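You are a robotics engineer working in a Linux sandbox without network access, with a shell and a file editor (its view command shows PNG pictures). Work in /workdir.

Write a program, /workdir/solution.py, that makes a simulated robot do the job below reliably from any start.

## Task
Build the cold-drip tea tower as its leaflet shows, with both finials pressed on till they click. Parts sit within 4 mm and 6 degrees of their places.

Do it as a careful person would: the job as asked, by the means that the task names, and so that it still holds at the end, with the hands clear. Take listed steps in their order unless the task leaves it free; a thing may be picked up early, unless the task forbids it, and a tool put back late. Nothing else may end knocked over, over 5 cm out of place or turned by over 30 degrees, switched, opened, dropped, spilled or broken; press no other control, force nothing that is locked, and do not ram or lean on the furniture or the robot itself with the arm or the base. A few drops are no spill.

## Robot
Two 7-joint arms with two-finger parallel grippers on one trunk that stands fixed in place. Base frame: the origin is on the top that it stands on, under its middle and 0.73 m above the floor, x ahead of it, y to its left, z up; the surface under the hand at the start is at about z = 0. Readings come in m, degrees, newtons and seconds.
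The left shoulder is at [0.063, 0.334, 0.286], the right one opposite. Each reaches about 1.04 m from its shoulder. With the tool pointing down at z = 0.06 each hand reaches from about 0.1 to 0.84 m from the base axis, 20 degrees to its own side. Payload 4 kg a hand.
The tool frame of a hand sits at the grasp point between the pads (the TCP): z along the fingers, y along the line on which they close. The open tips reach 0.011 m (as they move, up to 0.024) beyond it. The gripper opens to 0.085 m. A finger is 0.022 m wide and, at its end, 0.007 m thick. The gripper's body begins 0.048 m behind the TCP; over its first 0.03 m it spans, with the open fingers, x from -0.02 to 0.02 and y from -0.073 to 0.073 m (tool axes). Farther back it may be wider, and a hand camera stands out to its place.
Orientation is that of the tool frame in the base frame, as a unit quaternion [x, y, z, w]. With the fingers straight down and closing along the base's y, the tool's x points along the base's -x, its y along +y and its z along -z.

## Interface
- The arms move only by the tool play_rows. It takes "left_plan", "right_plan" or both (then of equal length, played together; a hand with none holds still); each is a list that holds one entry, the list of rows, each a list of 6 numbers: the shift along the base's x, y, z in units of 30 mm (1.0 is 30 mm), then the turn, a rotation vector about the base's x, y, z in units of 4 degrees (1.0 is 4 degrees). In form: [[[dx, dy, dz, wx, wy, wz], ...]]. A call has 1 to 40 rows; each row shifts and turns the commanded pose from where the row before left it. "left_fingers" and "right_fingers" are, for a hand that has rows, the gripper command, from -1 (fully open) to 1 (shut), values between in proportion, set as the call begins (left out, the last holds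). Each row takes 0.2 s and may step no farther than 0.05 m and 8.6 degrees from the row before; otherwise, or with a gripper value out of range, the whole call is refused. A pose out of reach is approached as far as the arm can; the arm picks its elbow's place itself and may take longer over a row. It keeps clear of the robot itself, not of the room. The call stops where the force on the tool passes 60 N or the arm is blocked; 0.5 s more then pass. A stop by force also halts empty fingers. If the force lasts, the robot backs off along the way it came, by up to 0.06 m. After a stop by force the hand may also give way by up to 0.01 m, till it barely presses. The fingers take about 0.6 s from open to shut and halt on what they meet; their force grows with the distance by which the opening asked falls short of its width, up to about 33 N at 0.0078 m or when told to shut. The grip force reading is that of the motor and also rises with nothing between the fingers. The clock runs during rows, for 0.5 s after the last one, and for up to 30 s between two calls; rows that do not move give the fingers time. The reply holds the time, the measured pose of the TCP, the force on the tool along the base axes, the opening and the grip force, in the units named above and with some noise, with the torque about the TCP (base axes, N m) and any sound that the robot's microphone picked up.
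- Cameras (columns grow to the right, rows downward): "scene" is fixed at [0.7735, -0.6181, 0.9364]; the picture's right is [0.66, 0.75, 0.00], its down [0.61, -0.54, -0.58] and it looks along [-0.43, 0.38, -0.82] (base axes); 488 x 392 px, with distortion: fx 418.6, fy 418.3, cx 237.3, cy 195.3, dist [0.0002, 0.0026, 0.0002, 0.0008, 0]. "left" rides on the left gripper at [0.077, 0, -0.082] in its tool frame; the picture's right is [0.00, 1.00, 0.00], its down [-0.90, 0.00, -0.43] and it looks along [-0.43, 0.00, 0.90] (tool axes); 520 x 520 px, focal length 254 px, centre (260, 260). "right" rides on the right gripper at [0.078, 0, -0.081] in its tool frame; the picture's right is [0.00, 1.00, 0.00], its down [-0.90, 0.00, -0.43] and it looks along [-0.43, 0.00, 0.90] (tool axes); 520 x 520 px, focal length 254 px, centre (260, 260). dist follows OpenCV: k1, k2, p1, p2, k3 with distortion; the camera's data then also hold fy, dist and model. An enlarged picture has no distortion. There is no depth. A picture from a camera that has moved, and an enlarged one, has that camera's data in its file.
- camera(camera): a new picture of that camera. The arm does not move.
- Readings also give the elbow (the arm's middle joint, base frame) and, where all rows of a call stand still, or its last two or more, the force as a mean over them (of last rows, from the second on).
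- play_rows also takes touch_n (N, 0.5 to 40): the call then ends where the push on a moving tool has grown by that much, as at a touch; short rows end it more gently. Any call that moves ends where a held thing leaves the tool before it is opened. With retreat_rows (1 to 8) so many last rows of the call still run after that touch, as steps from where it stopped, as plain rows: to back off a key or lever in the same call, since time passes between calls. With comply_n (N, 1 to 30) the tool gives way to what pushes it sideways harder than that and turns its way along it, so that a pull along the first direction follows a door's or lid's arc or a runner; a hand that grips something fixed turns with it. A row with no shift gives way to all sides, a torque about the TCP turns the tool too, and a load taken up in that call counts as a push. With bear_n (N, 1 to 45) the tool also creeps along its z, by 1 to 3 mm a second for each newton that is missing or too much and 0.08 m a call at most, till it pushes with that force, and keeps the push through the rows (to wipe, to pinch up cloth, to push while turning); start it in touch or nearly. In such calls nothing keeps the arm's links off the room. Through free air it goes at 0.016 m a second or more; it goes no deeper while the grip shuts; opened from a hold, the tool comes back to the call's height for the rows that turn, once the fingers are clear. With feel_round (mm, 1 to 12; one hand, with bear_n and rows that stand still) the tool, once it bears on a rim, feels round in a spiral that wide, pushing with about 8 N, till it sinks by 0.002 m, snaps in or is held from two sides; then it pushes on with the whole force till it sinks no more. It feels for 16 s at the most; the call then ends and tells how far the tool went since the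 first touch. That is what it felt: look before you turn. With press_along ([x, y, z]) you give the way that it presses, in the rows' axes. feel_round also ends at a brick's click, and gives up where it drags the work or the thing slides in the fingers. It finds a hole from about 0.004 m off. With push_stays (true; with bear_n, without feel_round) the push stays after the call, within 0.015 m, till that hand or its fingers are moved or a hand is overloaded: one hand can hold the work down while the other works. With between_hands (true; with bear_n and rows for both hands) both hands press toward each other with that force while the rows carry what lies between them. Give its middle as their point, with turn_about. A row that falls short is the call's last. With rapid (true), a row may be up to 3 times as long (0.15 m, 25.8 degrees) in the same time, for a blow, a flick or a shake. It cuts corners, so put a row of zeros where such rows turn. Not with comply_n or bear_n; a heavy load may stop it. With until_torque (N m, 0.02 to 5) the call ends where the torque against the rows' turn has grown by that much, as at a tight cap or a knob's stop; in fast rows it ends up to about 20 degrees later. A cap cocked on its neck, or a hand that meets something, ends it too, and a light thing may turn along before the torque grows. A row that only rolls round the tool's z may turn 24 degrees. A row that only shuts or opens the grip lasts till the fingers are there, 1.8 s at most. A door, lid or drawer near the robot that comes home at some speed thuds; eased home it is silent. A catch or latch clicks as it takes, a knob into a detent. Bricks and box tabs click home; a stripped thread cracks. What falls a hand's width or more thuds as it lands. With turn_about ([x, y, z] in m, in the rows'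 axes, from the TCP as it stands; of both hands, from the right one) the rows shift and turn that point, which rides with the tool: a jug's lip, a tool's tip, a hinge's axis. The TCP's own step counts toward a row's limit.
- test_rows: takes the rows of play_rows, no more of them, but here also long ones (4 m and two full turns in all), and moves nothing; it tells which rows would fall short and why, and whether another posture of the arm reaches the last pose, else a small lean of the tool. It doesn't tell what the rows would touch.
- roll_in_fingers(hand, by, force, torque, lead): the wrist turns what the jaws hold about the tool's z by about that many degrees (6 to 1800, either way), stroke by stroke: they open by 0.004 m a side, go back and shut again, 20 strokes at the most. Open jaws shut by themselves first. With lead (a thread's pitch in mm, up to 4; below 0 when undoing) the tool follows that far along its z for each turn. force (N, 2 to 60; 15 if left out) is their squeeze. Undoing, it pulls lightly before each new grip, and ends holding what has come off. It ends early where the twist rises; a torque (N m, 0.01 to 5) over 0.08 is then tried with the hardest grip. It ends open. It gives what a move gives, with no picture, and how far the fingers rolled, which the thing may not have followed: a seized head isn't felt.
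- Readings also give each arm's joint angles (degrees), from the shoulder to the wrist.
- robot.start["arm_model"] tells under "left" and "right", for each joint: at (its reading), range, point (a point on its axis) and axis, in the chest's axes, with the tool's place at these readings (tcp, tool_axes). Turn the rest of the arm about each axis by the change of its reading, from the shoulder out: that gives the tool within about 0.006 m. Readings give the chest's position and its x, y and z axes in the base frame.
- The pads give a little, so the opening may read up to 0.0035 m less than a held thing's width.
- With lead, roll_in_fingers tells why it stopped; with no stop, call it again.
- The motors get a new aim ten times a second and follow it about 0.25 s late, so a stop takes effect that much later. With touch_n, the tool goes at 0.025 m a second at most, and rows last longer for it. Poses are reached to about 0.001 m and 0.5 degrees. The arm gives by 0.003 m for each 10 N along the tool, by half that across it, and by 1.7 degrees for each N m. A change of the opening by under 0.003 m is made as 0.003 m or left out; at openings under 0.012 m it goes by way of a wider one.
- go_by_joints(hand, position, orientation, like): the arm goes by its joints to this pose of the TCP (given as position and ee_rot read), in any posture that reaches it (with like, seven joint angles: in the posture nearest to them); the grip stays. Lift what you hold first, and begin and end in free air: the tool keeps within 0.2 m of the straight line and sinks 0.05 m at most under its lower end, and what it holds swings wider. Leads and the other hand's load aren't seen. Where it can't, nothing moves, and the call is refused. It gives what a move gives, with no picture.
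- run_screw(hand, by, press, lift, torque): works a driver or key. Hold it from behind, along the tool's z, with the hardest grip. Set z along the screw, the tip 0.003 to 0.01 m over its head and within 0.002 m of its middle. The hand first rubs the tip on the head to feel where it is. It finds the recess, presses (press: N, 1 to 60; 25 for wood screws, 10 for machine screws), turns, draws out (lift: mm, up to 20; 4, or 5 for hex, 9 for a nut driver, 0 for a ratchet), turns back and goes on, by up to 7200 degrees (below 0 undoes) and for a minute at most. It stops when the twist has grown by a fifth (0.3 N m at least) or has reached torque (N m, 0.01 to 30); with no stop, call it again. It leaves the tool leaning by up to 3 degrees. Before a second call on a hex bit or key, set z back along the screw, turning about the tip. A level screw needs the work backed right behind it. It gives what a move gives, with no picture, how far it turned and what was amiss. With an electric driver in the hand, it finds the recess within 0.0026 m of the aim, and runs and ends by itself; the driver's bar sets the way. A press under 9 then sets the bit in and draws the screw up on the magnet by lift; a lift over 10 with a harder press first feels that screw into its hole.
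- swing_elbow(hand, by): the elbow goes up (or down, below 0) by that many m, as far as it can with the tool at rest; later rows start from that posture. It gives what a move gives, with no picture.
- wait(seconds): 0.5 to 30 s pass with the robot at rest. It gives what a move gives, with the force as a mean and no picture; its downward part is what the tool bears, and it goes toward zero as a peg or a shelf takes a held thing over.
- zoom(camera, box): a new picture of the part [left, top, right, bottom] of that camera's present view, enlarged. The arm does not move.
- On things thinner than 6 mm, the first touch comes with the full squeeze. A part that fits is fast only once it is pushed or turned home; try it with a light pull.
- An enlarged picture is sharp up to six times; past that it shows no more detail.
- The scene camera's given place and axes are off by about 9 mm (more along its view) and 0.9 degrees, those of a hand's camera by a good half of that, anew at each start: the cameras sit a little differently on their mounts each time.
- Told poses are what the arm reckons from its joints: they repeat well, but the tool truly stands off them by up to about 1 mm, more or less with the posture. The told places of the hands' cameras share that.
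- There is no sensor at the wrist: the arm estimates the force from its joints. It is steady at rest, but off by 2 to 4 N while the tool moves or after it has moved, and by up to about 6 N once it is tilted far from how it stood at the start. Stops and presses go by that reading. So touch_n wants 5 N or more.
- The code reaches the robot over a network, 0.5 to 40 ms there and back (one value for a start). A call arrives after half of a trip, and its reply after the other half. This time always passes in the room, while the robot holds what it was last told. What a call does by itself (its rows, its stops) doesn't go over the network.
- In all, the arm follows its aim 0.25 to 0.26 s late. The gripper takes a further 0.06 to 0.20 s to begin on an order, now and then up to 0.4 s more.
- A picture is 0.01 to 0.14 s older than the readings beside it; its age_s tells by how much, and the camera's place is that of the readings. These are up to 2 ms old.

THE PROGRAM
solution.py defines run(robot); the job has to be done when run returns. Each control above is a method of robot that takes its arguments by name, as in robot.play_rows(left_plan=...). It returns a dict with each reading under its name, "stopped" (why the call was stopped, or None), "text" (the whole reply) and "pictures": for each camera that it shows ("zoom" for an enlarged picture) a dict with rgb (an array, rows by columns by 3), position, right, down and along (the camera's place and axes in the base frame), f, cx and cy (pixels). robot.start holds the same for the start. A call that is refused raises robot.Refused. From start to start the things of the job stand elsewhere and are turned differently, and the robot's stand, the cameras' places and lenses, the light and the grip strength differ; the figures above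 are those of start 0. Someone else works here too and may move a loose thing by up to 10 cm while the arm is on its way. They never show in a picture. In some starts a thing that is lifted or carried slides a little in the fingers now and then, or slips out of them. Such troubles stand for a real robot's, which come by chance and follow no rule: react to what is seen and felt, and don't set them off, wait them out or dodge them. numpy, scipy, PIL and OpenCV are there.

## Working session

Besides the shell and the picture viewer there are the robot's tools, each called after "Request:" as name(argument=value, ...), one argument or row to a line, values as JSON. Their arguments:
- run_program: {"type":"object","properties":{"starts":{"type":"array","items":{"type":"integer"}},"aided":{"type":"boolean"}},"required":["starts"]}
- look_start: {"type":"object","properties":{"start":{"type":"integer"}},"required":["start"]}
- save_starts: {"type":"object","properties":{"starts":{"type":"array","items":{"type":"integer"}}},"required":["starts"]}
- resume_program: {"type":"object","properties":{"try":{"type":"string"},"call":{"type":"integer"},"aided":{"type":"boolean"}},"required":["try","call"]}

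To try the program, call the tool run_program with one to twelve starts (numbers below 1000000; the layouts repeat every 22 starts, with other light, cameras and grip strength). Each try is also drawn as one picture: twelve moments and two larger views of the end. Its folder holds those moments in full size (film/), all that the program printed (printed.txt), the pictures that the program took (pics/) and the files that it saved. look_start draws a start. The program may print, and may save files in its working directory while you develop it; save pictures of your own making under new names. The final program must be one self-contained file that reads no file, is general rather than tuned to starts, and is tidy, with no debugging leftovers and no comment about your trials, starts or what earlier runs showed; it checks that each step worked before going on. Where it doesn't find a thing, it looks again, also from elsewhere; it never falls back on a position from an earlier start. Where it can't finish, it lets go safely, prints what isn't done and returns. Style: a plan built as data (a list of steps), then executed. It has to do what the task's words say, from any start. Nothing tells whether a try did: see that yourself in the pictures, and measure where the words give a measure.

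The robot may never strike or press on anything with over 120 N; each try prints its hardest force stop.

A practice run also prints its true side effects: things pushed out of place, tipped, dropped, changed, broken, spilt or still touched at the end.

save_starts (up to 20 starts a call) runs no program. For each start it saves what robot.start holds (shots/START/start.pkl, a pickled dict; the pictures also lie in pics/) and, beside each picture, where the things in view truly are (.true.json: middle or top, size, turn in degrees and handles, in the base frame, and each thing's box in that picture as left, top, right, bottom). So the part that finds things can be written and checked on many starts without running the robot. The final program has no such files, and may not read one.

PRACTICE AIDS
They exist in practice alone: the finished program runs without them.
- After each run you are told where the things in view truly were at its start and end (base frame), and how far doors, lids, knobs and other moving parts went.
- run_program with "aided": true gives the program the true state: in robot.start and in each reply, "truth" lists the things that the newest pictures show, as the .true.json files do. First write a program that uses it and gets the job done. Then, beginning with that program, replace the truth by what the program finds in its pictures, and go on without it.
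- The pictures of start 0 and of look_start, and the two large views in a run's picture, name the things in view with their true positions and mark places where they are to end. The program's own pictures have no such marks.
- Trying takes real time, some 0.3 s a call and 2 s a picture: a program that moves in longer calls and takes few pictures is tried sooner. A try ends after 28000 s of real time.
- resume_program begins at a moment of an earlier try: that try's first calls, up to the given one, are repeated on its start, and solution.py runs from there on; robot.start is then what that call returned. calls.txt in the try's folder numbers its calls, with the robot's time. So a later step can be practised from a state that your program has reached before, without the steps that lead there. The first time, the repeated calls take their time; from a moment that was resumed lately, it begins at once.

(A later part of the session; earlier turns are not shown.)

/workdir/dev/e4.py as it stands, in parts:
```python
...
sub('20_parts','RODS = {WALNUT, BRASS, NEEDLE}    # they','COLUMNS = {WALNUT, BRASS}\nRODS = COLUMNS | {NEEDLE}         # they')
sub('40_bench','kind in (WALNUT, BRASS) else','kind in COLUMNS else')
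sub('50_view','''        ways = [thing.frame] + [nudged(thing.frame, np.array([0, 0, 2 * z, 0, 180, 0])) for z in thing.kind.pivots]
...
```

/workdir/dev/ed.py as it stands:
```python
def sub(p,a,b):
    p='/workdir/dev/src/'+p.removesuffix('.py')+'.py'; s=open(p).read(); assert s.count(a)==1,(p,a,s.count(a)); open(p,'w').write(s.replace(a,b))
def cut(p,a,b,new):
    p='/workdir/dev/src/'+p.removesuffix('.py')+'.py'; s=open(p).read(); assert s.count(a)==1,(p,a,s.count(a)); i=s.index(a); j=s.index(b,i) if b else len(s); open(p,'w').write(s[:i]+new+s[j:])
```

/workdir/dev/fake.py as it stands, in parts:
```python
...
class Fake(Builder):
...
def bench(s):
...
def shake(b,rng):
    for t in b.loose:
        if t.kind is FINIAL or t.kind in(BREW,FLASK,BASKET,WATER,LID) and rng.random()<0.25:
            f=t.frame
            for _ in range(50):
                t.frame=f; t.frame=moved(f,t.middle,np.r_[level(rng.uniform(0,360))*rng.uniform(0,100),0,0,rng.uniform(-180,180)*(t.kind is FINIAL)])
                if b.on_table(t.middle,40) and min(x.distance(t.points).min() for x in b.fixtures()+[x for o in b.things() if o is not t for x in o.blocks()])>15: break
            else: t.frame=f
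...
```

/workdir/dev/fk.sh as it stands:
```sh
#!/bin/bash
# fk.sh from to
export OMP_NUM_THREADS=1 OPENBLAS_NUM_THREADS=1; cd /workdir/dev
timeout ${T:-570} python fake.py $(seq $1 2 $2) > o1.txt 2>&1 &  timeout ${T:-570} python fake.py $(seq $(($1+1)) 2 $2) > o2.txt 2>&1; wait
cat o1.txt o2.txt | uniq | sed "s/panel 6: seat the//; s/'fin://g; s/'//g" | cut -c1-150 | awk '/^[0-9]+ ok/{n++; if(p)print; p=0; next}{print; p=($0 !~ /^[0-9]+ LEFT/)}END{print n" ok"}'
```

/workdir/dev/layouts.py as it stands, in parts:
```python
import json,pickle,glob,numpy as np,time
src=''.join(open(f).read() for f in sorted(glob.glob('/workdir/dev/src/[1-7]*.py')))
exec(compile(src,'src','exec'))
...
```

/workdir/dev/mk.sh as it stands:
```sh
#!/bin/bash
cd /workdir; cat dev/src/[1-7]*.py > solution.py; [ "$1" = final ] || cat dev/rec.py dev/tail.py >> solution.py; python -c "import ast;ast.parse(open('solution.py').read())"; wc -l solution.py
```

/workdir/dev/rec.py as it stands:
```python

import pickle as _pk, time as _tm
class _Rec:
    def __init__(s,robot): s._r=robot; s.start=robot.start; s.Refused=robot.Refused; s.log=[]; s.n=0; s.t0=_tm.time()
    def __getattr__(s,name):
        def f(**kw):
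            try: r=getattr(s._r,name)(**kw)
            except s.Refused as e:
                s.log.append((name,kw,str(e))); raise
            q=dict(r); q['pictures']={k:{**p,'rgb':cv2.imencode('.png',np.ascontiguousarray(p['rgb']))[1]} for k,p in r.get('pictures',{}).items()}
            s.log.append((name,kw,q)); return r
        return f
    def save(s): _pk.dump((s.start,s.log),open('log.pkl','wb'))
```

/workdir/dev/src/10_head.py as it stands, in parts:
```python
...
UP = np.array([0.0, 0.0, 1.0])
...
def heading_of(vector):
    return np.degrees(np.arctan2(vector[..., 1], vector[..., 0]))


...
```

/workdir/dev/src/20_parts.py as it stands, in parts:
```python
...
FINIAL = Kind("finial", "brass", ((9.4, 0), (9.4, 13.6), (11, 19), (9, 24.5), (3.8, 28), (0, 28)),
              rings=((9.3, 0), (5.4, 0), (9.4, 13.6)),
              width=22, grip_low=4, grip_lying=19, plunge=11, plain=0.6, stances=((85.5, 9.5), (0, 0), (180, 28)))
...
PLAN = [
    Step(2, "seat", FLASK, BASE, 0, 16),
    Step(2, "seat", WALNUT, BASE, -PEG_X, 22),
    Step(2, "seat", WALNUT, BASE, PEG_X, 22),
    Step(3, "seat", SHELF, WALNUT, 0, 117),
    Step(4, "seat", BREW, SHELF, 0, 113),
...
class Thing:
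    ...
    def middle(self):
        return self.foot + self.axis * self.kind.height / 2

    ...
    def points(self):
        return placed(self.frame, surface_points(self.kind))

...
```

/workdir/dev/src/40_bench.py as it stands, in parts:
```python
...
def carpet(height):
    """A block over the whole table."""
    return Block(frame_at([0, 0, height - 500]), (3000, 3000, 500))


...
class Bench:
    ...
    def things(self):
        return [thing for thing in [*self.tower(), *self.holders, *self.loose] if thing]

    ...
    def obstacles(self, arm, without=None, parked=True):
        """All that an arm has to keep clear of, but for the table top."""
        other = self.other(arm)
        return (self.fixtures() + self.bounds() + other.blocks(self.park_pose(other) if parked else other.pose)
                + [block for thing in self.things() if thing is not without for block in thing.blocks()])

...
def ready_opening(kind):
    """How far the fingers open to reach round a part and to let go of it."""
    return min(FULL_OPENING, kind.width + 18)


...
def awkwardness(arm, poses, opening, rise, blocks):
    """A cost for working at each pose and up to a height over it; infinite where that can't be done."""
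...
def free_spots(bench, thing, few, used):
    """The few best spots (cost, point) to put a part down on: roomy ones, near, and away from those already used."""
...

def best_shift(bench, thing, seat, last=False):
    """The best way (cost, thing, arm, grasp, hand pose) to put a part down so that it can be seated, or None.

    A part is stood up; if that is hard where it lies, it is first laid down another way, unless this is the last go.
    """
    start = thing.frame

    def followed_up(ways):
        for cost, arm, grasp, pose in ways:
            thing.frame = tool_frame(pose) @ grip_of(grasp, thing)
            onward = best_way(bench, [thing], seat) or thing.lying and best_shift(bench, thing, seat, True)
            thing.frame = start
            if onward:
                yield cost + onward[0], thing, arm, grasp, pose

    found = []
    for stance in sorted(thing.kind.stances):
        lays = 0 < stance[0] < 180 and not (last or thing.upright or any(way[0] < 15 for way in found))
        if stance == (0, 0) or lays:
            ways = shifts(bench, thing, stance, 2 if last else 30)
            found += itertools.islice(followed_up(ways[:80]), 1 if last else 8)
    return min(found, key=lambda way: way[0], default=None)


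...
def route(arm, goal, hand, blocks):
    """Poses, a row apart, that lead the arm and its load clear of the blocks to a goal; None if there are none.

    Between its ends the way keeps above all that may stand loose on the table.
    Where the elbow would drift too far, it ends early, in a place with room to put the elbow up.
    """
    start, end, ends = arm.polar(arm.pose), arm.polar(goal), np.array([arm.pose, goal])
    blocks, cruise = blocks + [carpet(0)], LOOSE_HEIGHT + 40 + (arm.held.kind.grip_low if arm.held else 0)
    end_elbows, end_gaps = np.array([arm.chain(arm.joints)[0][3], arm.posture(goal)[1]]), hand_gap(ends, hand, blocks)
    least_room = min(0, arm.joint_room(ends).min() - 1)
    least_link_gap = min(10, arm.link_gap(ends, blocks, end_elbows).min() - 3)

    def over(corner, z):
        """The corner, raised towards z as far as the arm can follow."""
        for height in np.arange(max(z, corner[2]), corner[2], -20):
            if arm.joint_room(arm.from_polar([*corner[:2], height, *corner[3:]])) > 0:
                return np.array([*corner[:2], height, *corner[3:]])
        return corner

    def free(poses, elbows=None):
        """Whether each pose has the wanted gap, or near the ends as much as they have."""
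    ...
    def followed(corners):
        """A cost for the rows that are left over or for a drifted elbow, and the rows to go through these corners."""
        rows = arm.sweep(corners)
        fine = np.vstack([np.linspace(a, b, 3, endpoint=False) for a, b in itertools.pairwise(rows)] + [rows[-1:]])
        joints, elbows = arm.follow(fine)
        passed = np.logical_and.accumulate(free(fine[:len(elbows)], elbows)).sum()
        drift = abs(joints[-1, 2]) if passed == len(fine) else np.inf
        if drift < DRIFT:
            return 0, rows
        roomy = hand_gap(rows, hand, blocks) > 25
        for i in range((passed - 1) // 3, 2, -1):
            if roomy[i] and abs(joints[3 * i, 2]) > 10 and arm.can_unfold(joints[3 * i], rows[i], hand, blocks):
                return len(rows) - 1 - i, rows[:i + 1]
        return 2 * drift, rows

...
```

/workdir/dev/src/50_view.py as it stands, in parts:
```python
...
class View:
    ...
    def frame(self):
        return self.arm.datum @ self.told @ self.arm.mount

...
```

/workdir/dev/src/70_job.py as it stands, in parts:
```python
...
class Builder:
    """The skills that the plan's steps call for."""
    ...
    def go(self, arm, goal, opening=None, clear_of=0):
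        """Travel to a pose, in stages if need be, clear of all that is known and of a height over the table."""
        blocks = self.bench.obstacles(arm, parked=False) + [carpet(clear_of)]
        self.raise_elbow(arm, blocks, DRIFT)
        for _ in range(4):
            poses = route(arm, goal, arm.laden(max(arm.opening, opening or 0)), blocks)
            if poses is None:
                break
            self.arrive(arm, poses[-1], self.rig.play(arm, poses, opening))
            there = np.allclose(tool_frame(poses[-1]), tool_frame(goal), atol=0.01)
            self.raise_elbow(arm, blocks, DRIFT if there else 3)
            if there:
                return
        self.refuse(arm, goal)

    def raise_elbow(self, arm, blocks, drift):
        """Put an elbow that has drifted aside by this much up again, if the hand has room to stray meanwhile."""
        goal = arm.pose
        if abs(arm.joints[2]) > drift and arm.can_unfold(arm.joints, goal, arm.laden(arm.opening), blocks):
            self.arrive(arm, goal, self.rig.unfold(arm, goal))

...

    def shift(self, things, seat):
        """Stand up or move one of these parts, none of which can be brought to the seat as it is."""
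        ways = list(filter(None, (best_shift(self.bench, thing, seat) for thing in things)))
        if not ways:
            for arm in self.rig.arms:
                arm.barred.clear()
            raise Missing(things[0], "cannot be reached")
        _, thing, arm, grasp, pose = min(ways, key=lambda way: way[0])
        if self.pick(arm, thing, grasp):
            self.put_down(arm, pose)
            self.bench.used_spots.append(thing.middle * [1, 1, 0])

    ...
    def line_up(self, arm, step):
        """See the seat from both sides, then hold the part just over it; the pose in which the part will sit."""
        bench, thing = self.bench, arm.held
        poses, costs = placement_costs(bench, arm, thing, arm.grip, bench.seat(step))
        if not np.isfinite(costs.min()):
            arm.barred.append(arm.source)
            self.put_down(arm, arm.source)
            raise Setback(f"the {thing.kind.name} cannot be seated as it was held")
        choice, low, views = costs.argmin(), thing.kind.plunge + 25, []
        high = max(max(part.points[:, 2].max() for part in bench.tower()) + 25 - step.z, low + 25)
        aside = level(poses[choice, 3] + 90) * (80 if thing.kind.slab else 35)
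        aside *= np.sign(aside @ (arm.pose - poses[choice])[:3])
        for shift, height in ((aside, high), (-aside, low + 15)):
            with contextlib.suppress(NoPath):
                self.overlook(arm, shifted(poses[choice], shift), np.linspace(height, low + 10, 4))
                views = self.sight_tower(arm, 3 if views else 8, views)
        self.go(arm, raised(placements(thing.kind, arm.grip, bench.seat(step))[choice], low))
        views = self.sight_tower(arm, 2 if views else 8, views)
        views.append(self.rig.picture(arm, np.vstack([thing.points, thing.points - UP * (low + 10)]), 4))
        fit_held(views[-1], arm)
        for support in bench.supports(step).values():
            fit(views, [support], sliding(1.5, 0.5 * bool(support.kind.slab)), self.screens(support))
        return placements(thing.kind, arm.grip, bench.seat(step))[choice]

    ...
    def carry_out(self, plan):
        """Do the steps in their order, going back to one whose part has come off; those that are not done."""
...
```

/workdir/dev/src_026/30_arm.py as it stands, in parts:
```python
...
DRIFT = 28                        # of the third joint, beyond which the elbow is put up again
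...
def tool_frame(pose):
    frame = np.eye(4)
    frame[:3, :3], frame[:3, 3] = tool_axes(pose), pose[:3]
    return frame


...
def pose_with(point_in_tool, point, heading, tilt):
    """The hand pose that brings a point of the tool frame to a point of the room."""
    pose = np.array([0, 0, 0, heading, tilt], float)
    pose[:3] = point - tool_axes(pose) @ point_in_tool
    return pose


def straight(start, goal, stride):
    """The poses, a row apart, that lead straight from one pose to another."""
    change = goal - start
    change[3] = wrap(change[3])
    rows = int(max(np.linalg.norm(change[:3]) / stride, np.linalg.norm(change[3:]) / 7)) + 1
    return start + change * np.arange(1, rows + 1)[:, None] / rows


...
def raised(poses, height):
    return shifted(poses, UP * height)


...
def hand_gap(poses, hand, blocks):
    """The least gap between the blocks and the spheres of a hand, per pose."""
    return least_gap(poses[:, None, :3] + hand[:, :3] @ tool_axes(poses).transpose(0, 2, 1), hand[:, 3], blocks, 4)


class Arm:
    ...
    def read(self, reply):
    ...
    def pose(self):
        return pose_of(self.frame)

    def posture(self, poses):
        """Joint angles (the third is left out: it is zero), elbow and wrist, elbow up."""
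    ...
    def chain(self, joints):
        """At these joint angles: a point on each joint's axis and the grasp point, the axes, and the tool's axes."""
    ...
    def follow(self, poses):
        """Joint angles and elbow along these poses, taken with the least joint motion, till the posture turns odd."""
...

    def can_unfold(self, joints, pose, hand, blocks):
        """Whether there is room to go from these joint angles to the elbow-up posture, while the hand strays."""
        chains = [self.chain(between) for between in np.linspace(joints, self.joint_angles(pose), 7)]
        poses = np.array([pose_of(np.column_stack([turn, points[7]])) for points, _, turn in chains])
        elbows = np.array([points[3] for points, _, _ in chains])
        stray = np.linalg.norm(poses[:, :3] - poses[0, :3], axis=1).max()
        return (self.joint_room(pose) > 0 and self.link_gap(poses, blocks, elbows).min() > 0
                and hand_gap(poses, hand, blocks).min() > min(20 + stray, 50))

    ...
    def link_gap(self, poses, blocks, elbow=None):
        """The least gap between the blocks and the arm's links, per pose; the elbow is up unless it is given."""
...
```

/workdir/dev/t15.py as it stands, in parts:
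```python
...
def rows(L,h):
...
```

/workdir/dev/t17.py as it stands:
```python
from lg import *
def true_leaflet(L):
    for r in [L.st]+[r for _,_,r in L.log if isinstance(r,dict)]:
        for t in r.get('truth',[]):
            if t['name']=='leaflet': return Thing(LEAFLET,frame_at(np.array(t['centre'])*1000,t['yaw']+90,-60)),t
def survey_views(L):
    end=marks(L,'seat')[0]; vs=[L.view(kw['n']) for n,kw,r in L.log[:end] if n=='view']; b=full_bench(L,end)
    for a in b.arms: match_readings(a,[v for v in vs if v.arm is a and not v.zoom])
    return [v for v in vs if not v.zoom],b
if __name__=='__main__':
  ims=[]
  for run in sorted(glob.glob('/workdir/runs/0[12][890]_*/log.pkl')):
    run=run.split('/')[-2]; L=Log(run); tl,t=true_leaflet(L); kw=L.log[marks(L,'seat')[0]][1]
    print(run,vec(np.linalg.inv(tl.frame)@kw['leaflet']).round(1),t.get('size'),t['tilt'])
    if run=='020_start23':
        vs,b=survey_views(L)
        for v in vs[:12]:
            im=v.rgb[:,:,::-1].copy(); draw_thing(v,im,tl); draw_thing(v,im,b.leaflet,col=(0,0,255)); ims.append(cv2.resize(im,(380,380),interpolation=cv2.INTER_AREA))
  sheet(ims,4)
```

```bash
cd /workdir/dev; sed -i "s#glob.glob('/workdir/dev/src/\[1-7\]\*.py')#glob.glob('/workdir/dev/'+__import__('os').environ.get('SRC','src')+'/[1-7]*.py')#" layouts.py; head -3 layouts.py; export OMP_NUM_THREADS=1 OPENBLAS_NUM_THREADS=1; (SRC=src_024 python fake.py 21 38 16 > o1.txt 2>&1 &  python fake.py 21 38 16 > o2.txt 2>&1; wait); cat o1.txt; echo; cat o2.txt
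```

```text
import json,pickle,glob,numpy as np,time
src=''.join(open(f).read() for f in sorted(glob.glob('/workdir/dev/'+__import__('os').environ.get('SRC','src')+'/[1-7]*.py')))
exec(compile(src,'src','exec'))
panel 6: seat the finial (second): no clear path for the left hand
panel 6: seat the finial (second): the finial cannot be seated as it was held
panel 6: seat the finial (second): the finial cannot be reached
panel 6: seat the finial (second): the finial cannot be reached
panel 6: seat the finial (second): the finial cannot be reached
panel 6: seat the finial (second): the finial cannot be reached
21 LEFT 5 ['fin:l44>-41', 'fin:l29>30', 'fin:l29>29'] u15 262s 21s
panel 6: seat the finial (second): the finial cannot be reached
panel 6: seat the finial (second): the finial cannot be reached
panel 6: seat the finial (second): the finial cannot be reached
panel 6: seat the finial (second): the finial cannot be reached
panel 6: seat the finial (second): the finial cannot be reached
panel 6: seat the finial (second): the finial cannot be reached
38 LEFT 5 ['fin:r44>-41'] u8 195s 7s
16 ok ['fin:r44>-41', 'fin:l14>15', 'fin:l44>-41'] u16 316s 20s

panel 6: seat the finial (second): no clear path for the left hand
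panel 6: seat the finial (second): no clear path for the left hand
panel 6: seat the finial (second): no clear path for the left hand
panel 6: seat the finial (second): no clear path for the left hand
panel 6: seat the finial (second): no clear path for the left hand
panel 6: seat the finial (second): no clear path for the left hand
21 LEFT 5 ['fin:l44>-41', 'fin:l29>30', 'fin:l29>29', 'fin:l29>29', 'fin:l29>29', 'fin:l29>29', 'fin:l29>29', 'fin:l29>29', 'fin:l29>29'] u19 313s 36s
panel 6: seat the finial (second): the finial cannot be reached
panel 6: seat the finial (second): no finial was found
panel 6: seat the finial (second): no finial was found
panel 6: seat the finial (second): no finial was found
panel 6: seat the finial (second): no finial was found
panel 6: seat the finial (second): no finial was found
38 LEFT 5 ['fin:r44>-41'] u8 201s 7s
16 ok ['fin:r44>-41', 'fin:l14>15', 'fin:l43>-41'] u16 323s 20s
```

```bash
cd /workdir/dev; cat t27.py; cat > t41.py <<'E'
from fake import *
import fake
s=int(sys.argv[1]); b=bench(s%22)
if s>=22: shake(b,np.random.default_rng(s))
class F2(Fake):
    def pick(s,arm,thing,grasp):
        if thing.kind is FINIAL: print('pick',arm.name,thing.middle.round(0),round(thing.heading),round(thing.lean),grasp.round(0))
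        return Fake.pick(s,arm,thing,grasp)
    def put_down(s,arm,pose):
        print('  put',arm.name,pose.round(0)); return Fake.put_down(s,arm,pose)
    def refuse(s,arm,goal):
        print('  refuse',arm.name,arm.pose.round(0),arm.joints.round(0),'->',goal.round(0),[f.name for f in traceback.extract_stack()[-5:-1]]); return Fake.refuse(s,arm,goal)
for t in b.things(): print(t.kind.name,t.middle.round(0),round(t.heading))
print(b.edge[:3,3],heading_of(b.edge[:3,0]),b.leaflet.foot,b.leaflet.heading)
F=F2(b); layouts.ATTEMPTS=12; print(F.carry_out(PLAN))
E
python t41.py 21 | cut -c1-200
```

```text
from fake import *
r0=layouts.route; H=[]
def spy(arm,goal,hand,blocks):
    P=r0(arm,goal,hand,blocks)
    ends=np.array([arm.pose,goal]); el=np.array([arm.chain(arm.joints)[0][3],arm.posture(goal)[1]])
    H.append(' %s %s q3 %d -> %s goal %s gaps %s'%(arm.name[0],arm.pose.round(),arm.joints[2],None if P is None else (len(P),P[-1].round()),goal.round(),(layouts.hand_gap(ends,hand,blocks).round(),arm.link_gap(ends,blocks,el).round())))
    return P
rf=Builder.refuse
def refuse(s,arm,goal):
    print([f.name for f in traceback.extract_stack()][-5:-1],arm.joints.round()); print('\n'.join(H[-4:])); rf(s,arm,goal)
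Builder.refuse=refuse
layouts.route=spy; layouts.ATTEMPTS=4
for s in map(int,sys.argv[1:]):
    b=bench(s%22); 
    if s>=22: shake(b,np.random.default_rng(s))
    plan=[st for st in PLAN if any(t.kind is st.kind for t in b.loose)]
    F=Fake(b); left=F.carry_out(plan); print(s,len(left),F.notes)
base [302. 250.  20.] -95
column rack [608. 253.  10.] -153
shelf rest [630.  52.   3.] -174
flask [139. 251.  40.] 73
walnut column [651. 316.  67.] -153
brass column [683. 253.  59.] -153
shelf [625.  97.  21.] -174
walnut column [585. 281.  67.] -153
brass column [617. 219.  59.] -153
shelf [635.   8.  21.] -174
brew glass [99. 56. 32.] -67
leaf basket [279. -44.  24.] -105
water glass [166. 155.  44.] 44
lid [376. -24.   9.] -204
drip needle [543. 220.  71.] -153
finial [429. 267.  11.] -106
finial [-48. 277.  11.] 72
[  0. 376.   0.] 0.0 [ 640.35 -122.02  132.99] -91.0
pick left [429. 267.  11.] -106 85 [ 424.  251.   29. -106.   44.]
  put left [432. 105.  32.  60. -41.]
pick left [441. 119.  14.] 51 0 [443. 117.  30. 336.  15.]
pick left [-48. 277.  11.] 72 85 [-51. 277.  31. 232.  30.]
  put left [ 199.  -41.   31. -150.   30.]
  refuse left [199. -41.  81. 210.  30.] [104.  41.  22. 106.  16.  49.  52.] -> [ 199.  -41.   27. -150.   30.] ['put_down', 'put_down', 'lower', 'check_links']
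panel 6: seat the finial (second): no clear path for the left hand
  put left [-51. 277.  31. 232.  30.]
  refuse left [-51. 277.  81. 232.  30.] [119.  32. -27. 138.   8.  42. -25.] -> [-51. 277.  27. 232.  30.] ['put_down', 'put_down', 'lower', 'check_links']
panel 6: seat the finial (second): no clear path for the left hand
  put left [-51. 277.  31. 232.  30.]
  refuse left [-51. 277.  81. 232.  30.] [119.  32. -27. 138.   8.  42. -25.] -> [-51. 277.  27. 232.  30.] ['put_down', 'put_down', 'lower', 'check_links']
panel 6: seat the finial (second): no clear path for the left hand
  put left [-51. 277.  31. 232.  30.]
  refuse left [-51. 277.  81. 232.  30.] [119.  32. -27. 138.   8.  42. -25.] -> [-51. 277.  27. 232.  30.] ['put_down', 'put_down', 'lower', 'check_links']
panel 6: seat the finial (second): no clear path for the left hand
  put left [-51. 277.  31. 232.  30.]
  refuse left [-51. 277.  81. 232.  30.] [119.  32. -27. 138.   8.  42. -25.] -> [-51. 277.  27. 232.  30.] ['put_down', 'put_down', 'lower', 'check_links']
panel 6: seat the finial (second): no clear path for the left hand
  put left [-51. 277.  31. 232.  30.]
  refuse left [-51. 277.  81. 232.  30.] [119.  32. -27. 138.   8.  42. -25.] -> [-51. 277.  27. 232.  30.] ['put_down', 'put_down', 'lower', 'check_links']
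panel 6: seat the finial (second): no clear path for the left hand
  put left [-51. 277.  31. 232.  30.]
  refuse left [-51. 277.  81. 232.  30.] [119.  32. -27. 138.   8.  42. -25.] -> [-51. 277.  27. 232.  30.] ['put_down', 'put_down', 'lower', 'check_links']
panel 6: seat the finial (second): no clear path for the left hand
  put left [-51. 277.  31. 232.  30.]
  refuse left [-51. 277.  81. 232.  30.] [119.  32. -27. 138.   8.  42. -25.] -> [-51. 277.  27. 232.  30.] ['put_down', 'put_down', 'lower', 'check_links']
panel 6: seat the finial (second): no clear path for the left hand
  put left [-51. 277.  31. 232.  30.]
  refuse left [-51. 277.  81. 232.  30.] [119.  32. -27. 138.   8.  42. -25.] -> [-51. 277.  27. 232.  30.] ['put_down', 'put_down', 'lower', 'check_links']
panel 6: seat the finial (second): no clear path for the left hand
  put left [-51. 277.  31. 232.  30.]
  refuse left [-51. 277.  81. 232.  30.] [119.  32. -27. 138.   8.  42. -25.] -> [-51. 277.  27. 232.  30.] ['put_down', 'put_down', 'lower', 'check_links']
panel 6: seat the finial (second): no clear path for the left hand
  put left [-51. 277.  31. 232.  30.]
  refuse left [-51. 277.  81. 232.  30.] [119.  32. -27. 138.   8.  42. -25.] -> [-51. 277.  27. 232.  30.] ['put_down', 'put_down', 'lower', 'check_links']
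panel 6: seat the finial (second): no clear path for the left hand
  put left [-51. 277.  31. 232.  30.]
  refuse left [-51. 277.  81. 232.  30.] [119.  32. -27. 138.   8.  42. -25.] -> [-51. 277.  27. 232.  30.] ['put_down', 'put_down', 'lower', 'check_links']
panel 6: seat the finial (second): no clear path for the left hand
[Step(panel=6, action='seat', kind=Kind(name='finial', tint='brass', profile=((9.4, 0), (9.4, 13.6), (11, 19), (9, 24.5), (3.8, 28), (0, 28)), slab=(), rings=((9.3, 0), (5.4, 0), (9.4, 13.6)), pegs=()
```

```bash
cd /workdir; grep -l swing_elbow dev/*.py runs/*/solution.py runs/*/calls.txt 2>/dev/null | head -20; grep -h swing runs/*/calls.txt | head; grep -h -i -B2 -A3 "swing" runs/*/printed.txt | head -60
```

```text
runs/014_start3/solution.py
runs/014_start3/calls.txt
10 28.1 s swing_elbow
13 32.6 s swing_elbow
27 47.0 s swing_elbow
34 52.3 s swing_elbow
39 64.8 s swing_elbow
43 72.7 s swing_elbow
46 77.5 s swing_elbow
53 88.4 s swing_elbow
59 95.0 s swing_elbow
63 98.3 s swing_elbow
right 17.7 [17.1, -6.9, 3.1, 86.7, 0.1, 100.0, -0.2] None
go left [221. -66. 388.   0.   0.] err 1.2 None elbow 151.0 [ -5. -21. -44. 102. -14.  94.  29.] []
   swing 1.9 dev 66.0 [ 26. -14. -28. 102.  -6.  91.  13.] tool 0.4 None []
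go left [441. -84. 357. -61. -15.] err 0.2 None elbow 71.0 [ 44.  18. -42.  83.  -1.  77.  61.] []
   swing 1.4 dev 36.0 [ 58.  15. -22.  83.  -8.  77.  68.] tool 0.3 None []
go left [637. -62. 150. -57. -25.] err 1.6 None elbow 77.0 [ 38.  48. -25.  72.  -5.  51.  68.] []
   swing 1.0 dev 63.0 [ 41.  48. -20.  72. -10.  52.  71.] tool 1.0 None []
go left [612. -75. 150.  41. -25.] err 0.5 None elbow 86.0 [103.  41.  32.  88.  -4.  37. -44.] []
   swing 1.0 dev 70.0 [100.  40.  27.  88.   2.  37. -49.] tool 0.5 None []
go left [260.  80. 450.   0.   0.] err 2.9 None elbow 147.0 [  2. -20.  54.  87.  17. 104. -26.] []
   swing 1.6 dev 80.0 [-20. -12.  45.  87.   9. 102. -14.] tool 0.3 None []
go right [182. 120. 393. -38.  15.] err 1.0 None elbow 55.0 [ 61. -11. -36. 100. -10. 103. -15.] []
   swing 0.8 dev 53.0 [ 61. -10. -36. 100. -10. 103. -15.] tool 1.0 None []
go right [114.   3. 393.   0.  15.] err 0.5 None elbow 50.0 [ 24. -18.  14. 107.   2. 105.  -8.] []
   swing 0.8 dev 49.0 [ 24. -18.  13. 106.   2. 105.  -8.] tool 0.3 None []
go right [221. -33. 388.   0.   0.] err 1.4 None elbow 78.0 [  7. -16.  28. 103.   7.  91. -12.] []
   swing 1.9 dev 73.0 [  4. -16.  26. 103.   7.  91. -11.] tool 0.0 None []
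go right [249.   2. 150. -50.  25.] err 1.6 None elbow 52.0 [-31.  23. -21. 120.  -8.  59. -32.] []
   swing 0.8 dev 52.0 [-31.  23. -21. 120.  -8.  59. -33.] tool 0.2 None []
go right [194.   2. 248.   0.   0.] err 1.4 None elbow 44.0 [-28. -13. -23. 128.  -6.  64.  10.] []
   swing 0.9 dev 44.0 [-29. -13. -24. 128.  -6.  64.  10.] tool 0.5 None []
go right [255.   4. 150.  49.  25.] err 0.5 None elbow 91.0 [ -8.  27. -36. 119.  28.  66.   6.] []
   swing 1.0 dev 77.0 [ -4.  25. -31. 119.  26.  65.   9.] tool 0.4 None []
go right [273.  -9. 150. 121.   0.] err 0.5 None elbow 119.0 [-59.  21. -63. 129.  27.  45.  91.] []
   swing 1.8 dev 49.0 [-38.  12. -34. 129.  11.  41. 109.] tool 1.0 None []
time 112.1 real 82
```

```bash
cd /workdir/dev; cat > e5.py <<'E'
from ed import *
sub('40_bench','''    least_link_gap = min(10, arm.link_gap(ends, blocks, end_elbows).min() - 3)
''','''    least_link_gap = min(10, arm.link_gap(ends, blocks, end_elbows).min() - 3)
    most_drift = np.clip(arm.link_gap(raised(ends[1:], -50), blocks)[0] / 2, 10, DRIFT)
''')
sub('40_bench','''        if drift < DRIFT:
''','''        if drift < most_drift:
''')
sub('40_bench','''    Where the elbow would drift too far, it ends early, in a place with room to put the elbow up.''',
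'''    Where the elbow would drift too far for the room at the goal, it ends early, in a place to put the elbow up.''')
sub('40_bench','''def best_shift(''','''def way_back(bench, arm):
    """The pose that puts a held part back where it came from, or if that is barred, likewise on a free spot."""
    held, thing = Thing(arm.held.kind, arm.grip), Thing(arm.held.kind, tool_frame(arm.source) @ arm.grip)
    spots, height = free_spots(bench, thing, 12, [thing.middle * [1, 1, 0]]), np.ptp(thing.points[:, 2]) / 2
    places = list(itertools.product(spots, range(0, 360, 30)))
    poses = np.array([arm.source] + [pose_with(held.middle, spot + UP * height, turn, arm.source[4])
                                     for (_, spot), turn in places])
    costs = awkwardness(arm, poses, ready_opening(thing.kind), 60, bench.obstacles(arm))
    return poses[np.argmin(costs + ([-20] + [cost for (cost, _), _ in places]))]


def best_shift(''')
sub('70_job','''    def shift(self, things, seat):''','''    def put_back(self, arm):
        self.put_down(arm, way_back(self.bench, arm))

    def shift(self, things, seat):''')
s=open('src/70_job.py').read(); n=s.count('self.put_down(arm, arm.source)'); print(n); open('src/70_job.py','w').write(s.replace('self.put_down(arm, arm.source)','self.put_back(arm)'))
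E
python e5.py; python t41.py 21 | cut -c1-200 | tail -n +19;  python t41.py 38 | cut -c1-200 | head -32
```

```text
4
pick left [429. 267.  11.] -106 85 [ 424.  251.   29. -106.   44.]
  put left [432. 105.  32.  60. -41.]
pick left [441. 119.  14.] 51 0 [443. 117.  30. 336.  15.]
pick left [-48. 277.  11.] 72 85 [-51. 277.  31. 232.  30.]
  put left [ 199.  -41.   31. -150.   30.]
  refuse left [199. -41.  81. 210.  30.] [104.  41.  22. 106.  16.  49.  52.] -> [ 199.  -41.   27. -150.   30.] ['put_down', 'put_down', 'lower', 'check_links']
panel 6: seat the finial (second): no clear path for the left hand
  put left [161.  -1.  31. 300.  30.]
panel 6: seat the finial (second): the finial cannot be seated as it was held
pick left [157.   2.  11.] -232 86 [156.   3.  29. -52.  22.]
  put left [ 161.  -79.   29. -150.   22.]
pick left [161. -79.  11.] 31 86 [173. -71.  27.  31.  44.]
  put left [ 213. -152.   30.  210.  -42.]
pick left [ 203. -158.   14.] -160 0 [ 204. -160.   30.  -55.   15.]
[]
base [ 265. -288.   20.] -141
column rack [ 613. -287.   10.] -238
shelf rest [ 454. -382.    3.] -230
flask [129. 123.  40.] -80
walnut column [ 679. -325.   67.] -238
brass column [ 619. -362.   59.] -238
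shelf [ 489. -353.   21.] -230
walnut column [ 639. -262.   67.] -238
brass column [ 579. -299.   59.] -238
shelf [ 420. -412.   21.] -230
brew glass [ 400. -206.   32.] -33
leaf basket [ 300. -110.   24.] 35
water glass [ 149. -204.   44.] -93
lid [464.  -1.   9.] -187
drip needle [ 574. -225.   71.] -238
finial [170.   1.  11.] 66
finial [ 62. -51.  11.] -115
[280.01 280.01   0.  ] -45.00000000000001 [ 278.88 -607.63  132.99] -134.0
pick right [170.   1.  11.] 66 85 [177.  17.  29.  66.  44.]
  put right [255. 112.  32. 150. -41.]
pick right [241. 119.  14.] -219 0 [242. 121.  30.  66.  15.]
panel 6: seat the finial (second): the finial cannot be reached
panel 6: seat the finial (second): no finial was found
panel 6: seat the finial (second): no finial was found
panel 6: seat the finial (second): no finial was found
panel 6: seat the finial (second): no finial was found
panel 6: seat the finial (second): no finial was found
panel 6: seat the finial (second): no finial was found
panel 6: seat the finial (second): no finial was found
panel 6: seat the finial (second): no finial was found
panel 6: seat the finial (second): no finial was found
panel 6: seat the finial (second): no finial was found
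```

```bash
cd /workdir/dev; cat > t42.py <<'E'
from fake import *
r0=layouts.route
def spy(arm,goal,hand,blocks):
    P=r0(arm,goal,hand,blocks)
    if abs(goal[0]-199)<2 and abs(goal[1]+41)<2:
        print(arm.pose.round(),arm.joints.round(),'->',P[-1].round(),len(P),'gap',arm.link_gap(raised(goal[None],-50),blocks+[carpet(0)]))
        J,E=arm.follow(P); print(np.c_[P[:len(J)],J[:,2],layouts.hand_gap(P[:len(J)],hand,blocks+[carpet(0)]),[arm.can_unfold(j,p,hand,blocks+[carpet(0)]) for j,p in zip(J,P)]].round().astype(int))
    return P
layouts.route=spy
b=bench(21); F=Fake(b); F.carry_out(PLAN)
E
python t42.py
```

```text
[-51. 277.  81. 232.  30.] [134.  29.  -7. 139.  -5.  42.  -8.] -> [ 199.  -41.   81. -150.   30.] 27 gap [58.84]
[[ -51  277   81 -128   30   -7   31    1]
 [ -51  262  105 -121   27   -5   34    1]
 [ -50  246  128 -115   23   -3   36    1]
 [ -47  230  152 -108   20    0   39    1]
 [ -42  214  175 -101   17    2   42    1]
 [ -35  199  199  -94   13    4   42    1]
 [ -25  183  223  -88   10    6   37    1]
 [ -13  168  246  -81    7    7   44    1]
 [   1  154  270  -74    3    7   54    1]
 [  17  142  293  -68    0    7   60    1]
 [  34  130  317  -61   -3    7   60    1]
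 [  54  121  341  -54   -7    6   60    1]
 [  54  121  341  -54   -7    6   60    1]
 [  60  108  322  -61   -4   12   60    1]
 [  66   94  303  -68   -1   17   60    1]
 [  74   81  285  -75    1   22   60    1]
 [  82   68  266  -82    4   26   60    1]
 [  90   56  248  -88    6   28   60    1]
 [ 100   44  229  -95    9   28   59    1]
 [ 110   32  211 -102   12   28   59    1]
 [ 120   20  192 -109   14   27   47    1]
 [ 132    9  173 -116   17   25   44    1]
 [ 144   -2  155 -123   20   24   48    1]
 [ 157  -12  136 -129   22   23   44    1]
 [ 170  -22  118 -136   25   22   48    1]
 [ 184  -32   99 -143   27   22   44    1]
 [ 199  -41   81 -150   30   22   44    1]]
panel 6: seat the finial (second): no clear path for the left hand
panel 6: seat the finial (second): the finial cannot be seated as it was held
```

```bash
cd /workdir/dev; cat > e6.py <<'E'
from ed import *
sub('40_bench','''    least_link_gap = min(10, arm.link_gap(ends, blocks, end_elbows).min() - 3)
    most_drift = np.clip(arm.link_gap(raised(ends[1:], -50), blocks)[0] / 2, 10, DRIFT)
''','''    end_link_gaps = arm.link_gap(ends, blocks, end_elbows)
    least_link_gap = min(10, end_link_gaps.min() - 3)
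''')
sub('40_bench','''        if drift < most_drift:
''','''        if drift < 10 or drift < DRIFT and arm.link_gap(rows[-1:], blocks, elbows[-1:])[0] > end_link_gaps[1] - 15:
''')
E
python e6.py; python t41.py 21 | cut -c1-200 | tail -n +19; ./fk.sh 0 43
```

```text
pick left [429. 267.  11.] -106 85 [ 424.  251.   29. -106.   44.]
  put left [432. 105.  32.  60. -41.]
pick left [441. 119.  14.] 51 0 [443. 117.  30. 336.  15.]
pick left [-48. 277.  11.] 72 85 [-51. 277.  31. 232.  30.]
  put left [ 199.  -41.   31. -150.   30.]
  refuse left [199. -41.  81. 210.  30.] [104.  41.  22. 106.  16.  49.  52.] -> [ 199.  -41.   27. -150.   30.] ['put_down', 'put_down', 'lower', 'check_links']
panel 6: seat the finial (second): no clear path for the left hand
  put left [161.  -1.  31. 300.  30.]
panel 6: seat the finial (second): the finial cannot be seated as it was held
pick left [157.   2.  11.] -232 86 [156.   3.  29. -52.  22.]
  put left [ 161.  -79.   29. -150.   22.]
pick left [161. -79.  11.] 31 86 [173. -71.  27.  31.  44.]
  put left [ 213. -152.   30.  210.  -42.]
pick left [ 203. -158.   14.] -160 0 [ 204. -160.   30.  -55.   15.]
[]
 finial (second): no clear path for the right hand
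8 ok [l43>-41, r15>15, r-42>43] u17 354s 28s
 finial (second): no clear path for the right hand
30 ok [r29>-54, r0>0, r-49>35] u15 336s 27s
 finial (second): the finial cannot be reached
 finial (second): no finial was found
38 LEFT 5 [r44>-41] u8 201s 7s
 finial (second): no clear path for the right hand
5 ok [l44>-40, r14>15, r44>-41, r44>44, l44>-41] u21 403s 64s
 finial (second): no clear path for the left hand
 finial (second): the finial cannot be seated as it was held
21 ok [l44>-41, l29>30, l29>29, l22>22, l43>-41] u16 364s 35s
 finial (first): no clear path for the right hand
 finial (second): no clear path for the right hand
27 ok [r38>-47, r0>0, l44>-41] u17 380s 38s
 finial (second): no clear path for the right hand
39 ok [l21>-62, r0>0, r44>-41] u20 361s 34s
43 ok
```

```bash
cd /workdir/dev; cat > t42.py <<'E'
from fake import *
rf=Builder.refuse
def refuse(s,arm,goal):
    who=[f.name for f in traceback.extract_stack()][-5:-1]; print(who,arm.name,arm.pose.round(),arm.joints.round(),goal.round())
    if 'check_links' in who:
        poses=straight(arm.pose,goal,12); J,E=arm.follow(poses); bl=s.bench.obstacles(arm)
        print(J[:,2].round(),arm.link_gap(poses[:len(E)],bl,E).round(),arm.link_gap(poses,bl).round())
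        g=[arm.link_gap(poses[len(E)-1:len(E)],[b],E[-1:])[0] for b in bl]; k=np.argmin(g); print(k,len(bl),bl[k].frame[:3,3].round(),bl[k].half)
    rf(s,arm,goal)
Builder.refuse=refuse
for s in map(int,sys.argv[1:]):
    b=bench(s%22)
    if s>=22: shake(b,np.random.default_rng(s))
    F=Fake(b); F.carry_out(PLAN); print(s,F.notes)
E
python t42.py 21 8 5 27
```

```text
['put_down', 'put_down', 'lower', 'check_links'] left [199. -41.  81. 210.  30.] [104.  41.  22. 106.  16.  49.  52.] [ 199.  -41.   27. -150.   30.]
[22. 22. 22. 22. 22.] [10.  5.  0. -5. -9.] [58. 58. 59. 59. 59.]
3 51 [-115.    0.  550.] (26, 26, np.float64(464.4620544242554))
panel 6: seat the finial (second): no clear path for the left hand
panel 6: seat the finial (second): the finial cannot be seated as it was held
21 ['fin:l44>-41', 'fin:l29>30', 'fin:l29>29', 'fin:l22>22', 'fin:l43>-41']
['pick', 'take_hold', 'slide', 'check_links'] right [225. 235.  77. 211.  44.] [102.  47.  15. 105.  78.  28.  46.] [225. 235.  27. 211.  44.]
[16. 16. 17. 18. 18.] [ -5. -12. -18. -24. -29.] [44. 42. 40. 37. 35.]
3 55 [-115.    0.  550.] (26, 26, np.float64(464.4620544242554))
panel 6: seat the finial (second): no clear path for the right hand
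8 ['fin:l43>-41', 'fin:r15>15', 'fin:r-49>35']
['pick', 'take_hold', 'overlook', 'go'] right [148. 158.  97. 228.  16.] [ 86.  33.  -0. 109.  22.  27. 124.] [ 159.  238.   80. -134.   38.]
panel 6: seat the finial (second): no clear path for the right hand
['pick', 'take_hold', 'overlook', 'go'] right [156. 178. 222.  80. -29.] [ 79.  17.  -0. 111.  -2.  23.   3.] [158. 237.  80.  46. -42.]
panel 6: seat the finial (second): no clear path for the right hand
5 ['fin:l44>-40', 'fin:r14>15', 'fin:r38>-47']
['pick', 'take_hold', 'slide', 'check_links'] right [279. 291. 160.  29. -58.] [ 100.   47.   15.   97.   84.   39. -134.] [279. 291.  77.  29. -58.]
[15. 16. 16. 16. 16. 16. 17.] [  5.   1.  -4.  -8. -12. -16. -19.] [11.  9.  7.  8. 11. 11. 11.]
3 55 [-115.    0.  550.] (26, 26, np.float64(464.4620544242554))
panel 6: seat the finial (first): no clear path for the right hand
['pick', 'take_hold', 'overlook', 'go'] right [334. 365. 309.  42. -25.] [ 74.  49.  -0.  36.  13.  74. -33.] [279. 291. 160.  29. -58.]
panel 6: seat the finial (second): no clear path for the right hand
27 ['fin:r38>-47', 'fin:r0>0', 'fin:l44>-41']
```

```bash
cd /workdir/dev; cat > e7.py <<'E'
from ed import *
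sub('40_bench','''    end_link_gaps = arm.link_gap(ends, blocks, end_elbows)
    least_link_gap = min(10, end_link_gaps.min() - 3)
''','''    least_link_gap = min(10, arm.link_gap(ends, blocks, end_elbows).min() - 3)
''')
sub('40_bench','''        if drift < 10 or drift < DRIFT and arm.link_gap(rows[-1:], blocks, elbows[-1:])[0] > end_link_gaps[1] - 15:
''','''        if drift < arm.most_drift(joints[-1], goal, blocks):
''')
sub('30_arm','''    def can_unfold(self''','''    def most_drift(self, joints, pose, blocks):
        """How far the elbow may drift aside at a pose: only a little if that brings the links near to something."""
        aside, up = self.link_gap(np.array([pose, pose]), blocks, [self.chain(joints)[0][3], self.posture(pose)[1]])
        return DRIFT if aside > up - 10 else 8

    def can_unfold(self''')
sub('40_bench','abs(joints[3 * i, 2]) > 10 and','abs(joints[3 * i, 2]) > 8 and')
sub('70_job','''        self.raise_elbow(arm, blocks, DRIFT)
''','''        self.raise_elbow(arm, blocks, DRIFT)
''')
sub('70_job','''            self.raise_elbow(arm, blocks, DRIFT if there else 3)
''','''            self.raise_elbow(arm, blocks, arm.most_drift(arm.joints, goal, blocks) if there else 3)
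''')
E
python e7.py; python t42.py 21 8 5 27;  ./fk.sh 0 43
```

```text
21 ['fin:l44>-41', 'fin:l29>30', 'fin:l44>-41']
['pick', 'take_hold', 'slide', 'check_links'] right [230. 229.  77. 215.  44.] [103.  46.  18. 109.  88.  24.  39.] [230. 229.  27. 215.  44.]
[18. 18. 18. 18. 18.] [ -4. -10. -14. -17. -19.] [52. 51. 50. 47. 45.]
3 55 [-115.    0.  550.] (26, 26, np.float64(464.4620544242554))
panel 6: seat the finial (second): no clear path for the right hand
8 ['fin:l43>-41', 'fin:r15>15', 'fin:r43>-41']
['pick', 'take_hold', 'overlook', 'go'] right [148. 178.  80. 232.  20.] [ 86.  36.  -0. 109.  31.  22. 118.] [ 159.  238.   80. -134.   38.]
panel 6: seat the finial (second): no clear path for the right hand
['pick', 'take_hold', 'overlook', 'go'] right [150. 192.  80.  46. -27.] [ 91.  37.  -0. 111.  59.  22. -99.] [158. 237.  80.  46. -42.]
panel 6: seat the finial (second): no clear path for the right hand
5 ['fin:l44>-40', 'fin:r14>15', 'fin:r38>-47']
['pick', 'take_hold', 'slide', 'check_links'] right [279. 291. 160.  29. -58.] [ 100.   47.   15.   97.   84.   39. -134.] [279. 291.  77.  29. -58.]
[15. 16. 16. 16. 16. 16. 17.] [  5.   1.  -4.  -8. -12. -16. -19.] [11.  9.  7.  8. 11. 11. 11.]
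3 55 [-115.    0.  550.] (26, 26, np.float64(464.4620544242554))
panel 6: seat the finial (first): no clear path for the right hand
['pick', 'take_hold', 'overlook', 'go'] right [334. 365. 309.  42. -25.] [ 74.  49.  -0.  36.  13.  74. -33.] [279. 291. 160.  29. -58.]
panel 6: seat the finial (second): no clear path for the right hand
27 ['fin:r38>-47', 'fin:r0>0', 'fin:l44>-41']
Still running in the background as job /tmp/bash_jobs.1000/4bb1580dde42 (pid 27343).
```

```bash
tail -n 22 /tmp/bash_jobs.1000/4bb1580dde42/stdout
```

```text
panel 6: seat the finial (second): no clear path for the right hand
5 ['fin:l44>-40', 'fin:r14>15', 'fin:r38>-47']
['pick', 'take_hold', 'slide', 'check_links'] right [279. 291. 160.  29. -58.] [ 100.   47.   15.   97.   84.   39. -134.] [279. 291.  77.  29. -58.]
[15. 16. 16. 16. 16. 16. 17.] [  5.   1.  -4.  -8. -12. -16. -19.] [11.  9.  7.  8. 11. 11. 11.]
3 55 [-115.    0.  550.] (26, 26, np.float64(464.4620544242554))
panel 6: seat the finial (first): no clear path for the right hand
['pick', 'take_hold', 'overlook', 'go'] right [334. 365. 309.  42. -25.] [ 74.  49.  -0.  36.  13.  74. -33.] [279. 291. 160.  29. -58.]
panel 6: seat the finial (second): no clear path for the right hand
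27 ['fin:r38>-47', 'fin:r0>0', 'fin:l44>-41']
 finial (second): no clear path for the right hand
8 ok [l43>-41, r15>15, r-42>43] u18 354s 26s
 finial (second): no clear path for the right hand
30 ok [r29>-54, r0>0, r-49>35] u15 336s 27s
 finial (second): the finial cannot be reached
 finial (second): no finial was found
38 LEFT 5 [r44>-41] u8 201s 8s
 finial (second): no clear path for the right hand
5 ok [l44>-40, r14>15, r44>-41, r44>44, l44>-41] u18 403s 53s
 finial (first): no clear path for the right hand
 finial (second): no clear path for the right hand
27 ok [r38>-47, r0>0, l43>-41] u16 379s 42s
43 ok
```

```bash
cd /workdir/dev; ./mk.sh; awk 'length>120{print FILENAME": "FNR}' src/*.py
```

```text
2129 solution.py
```

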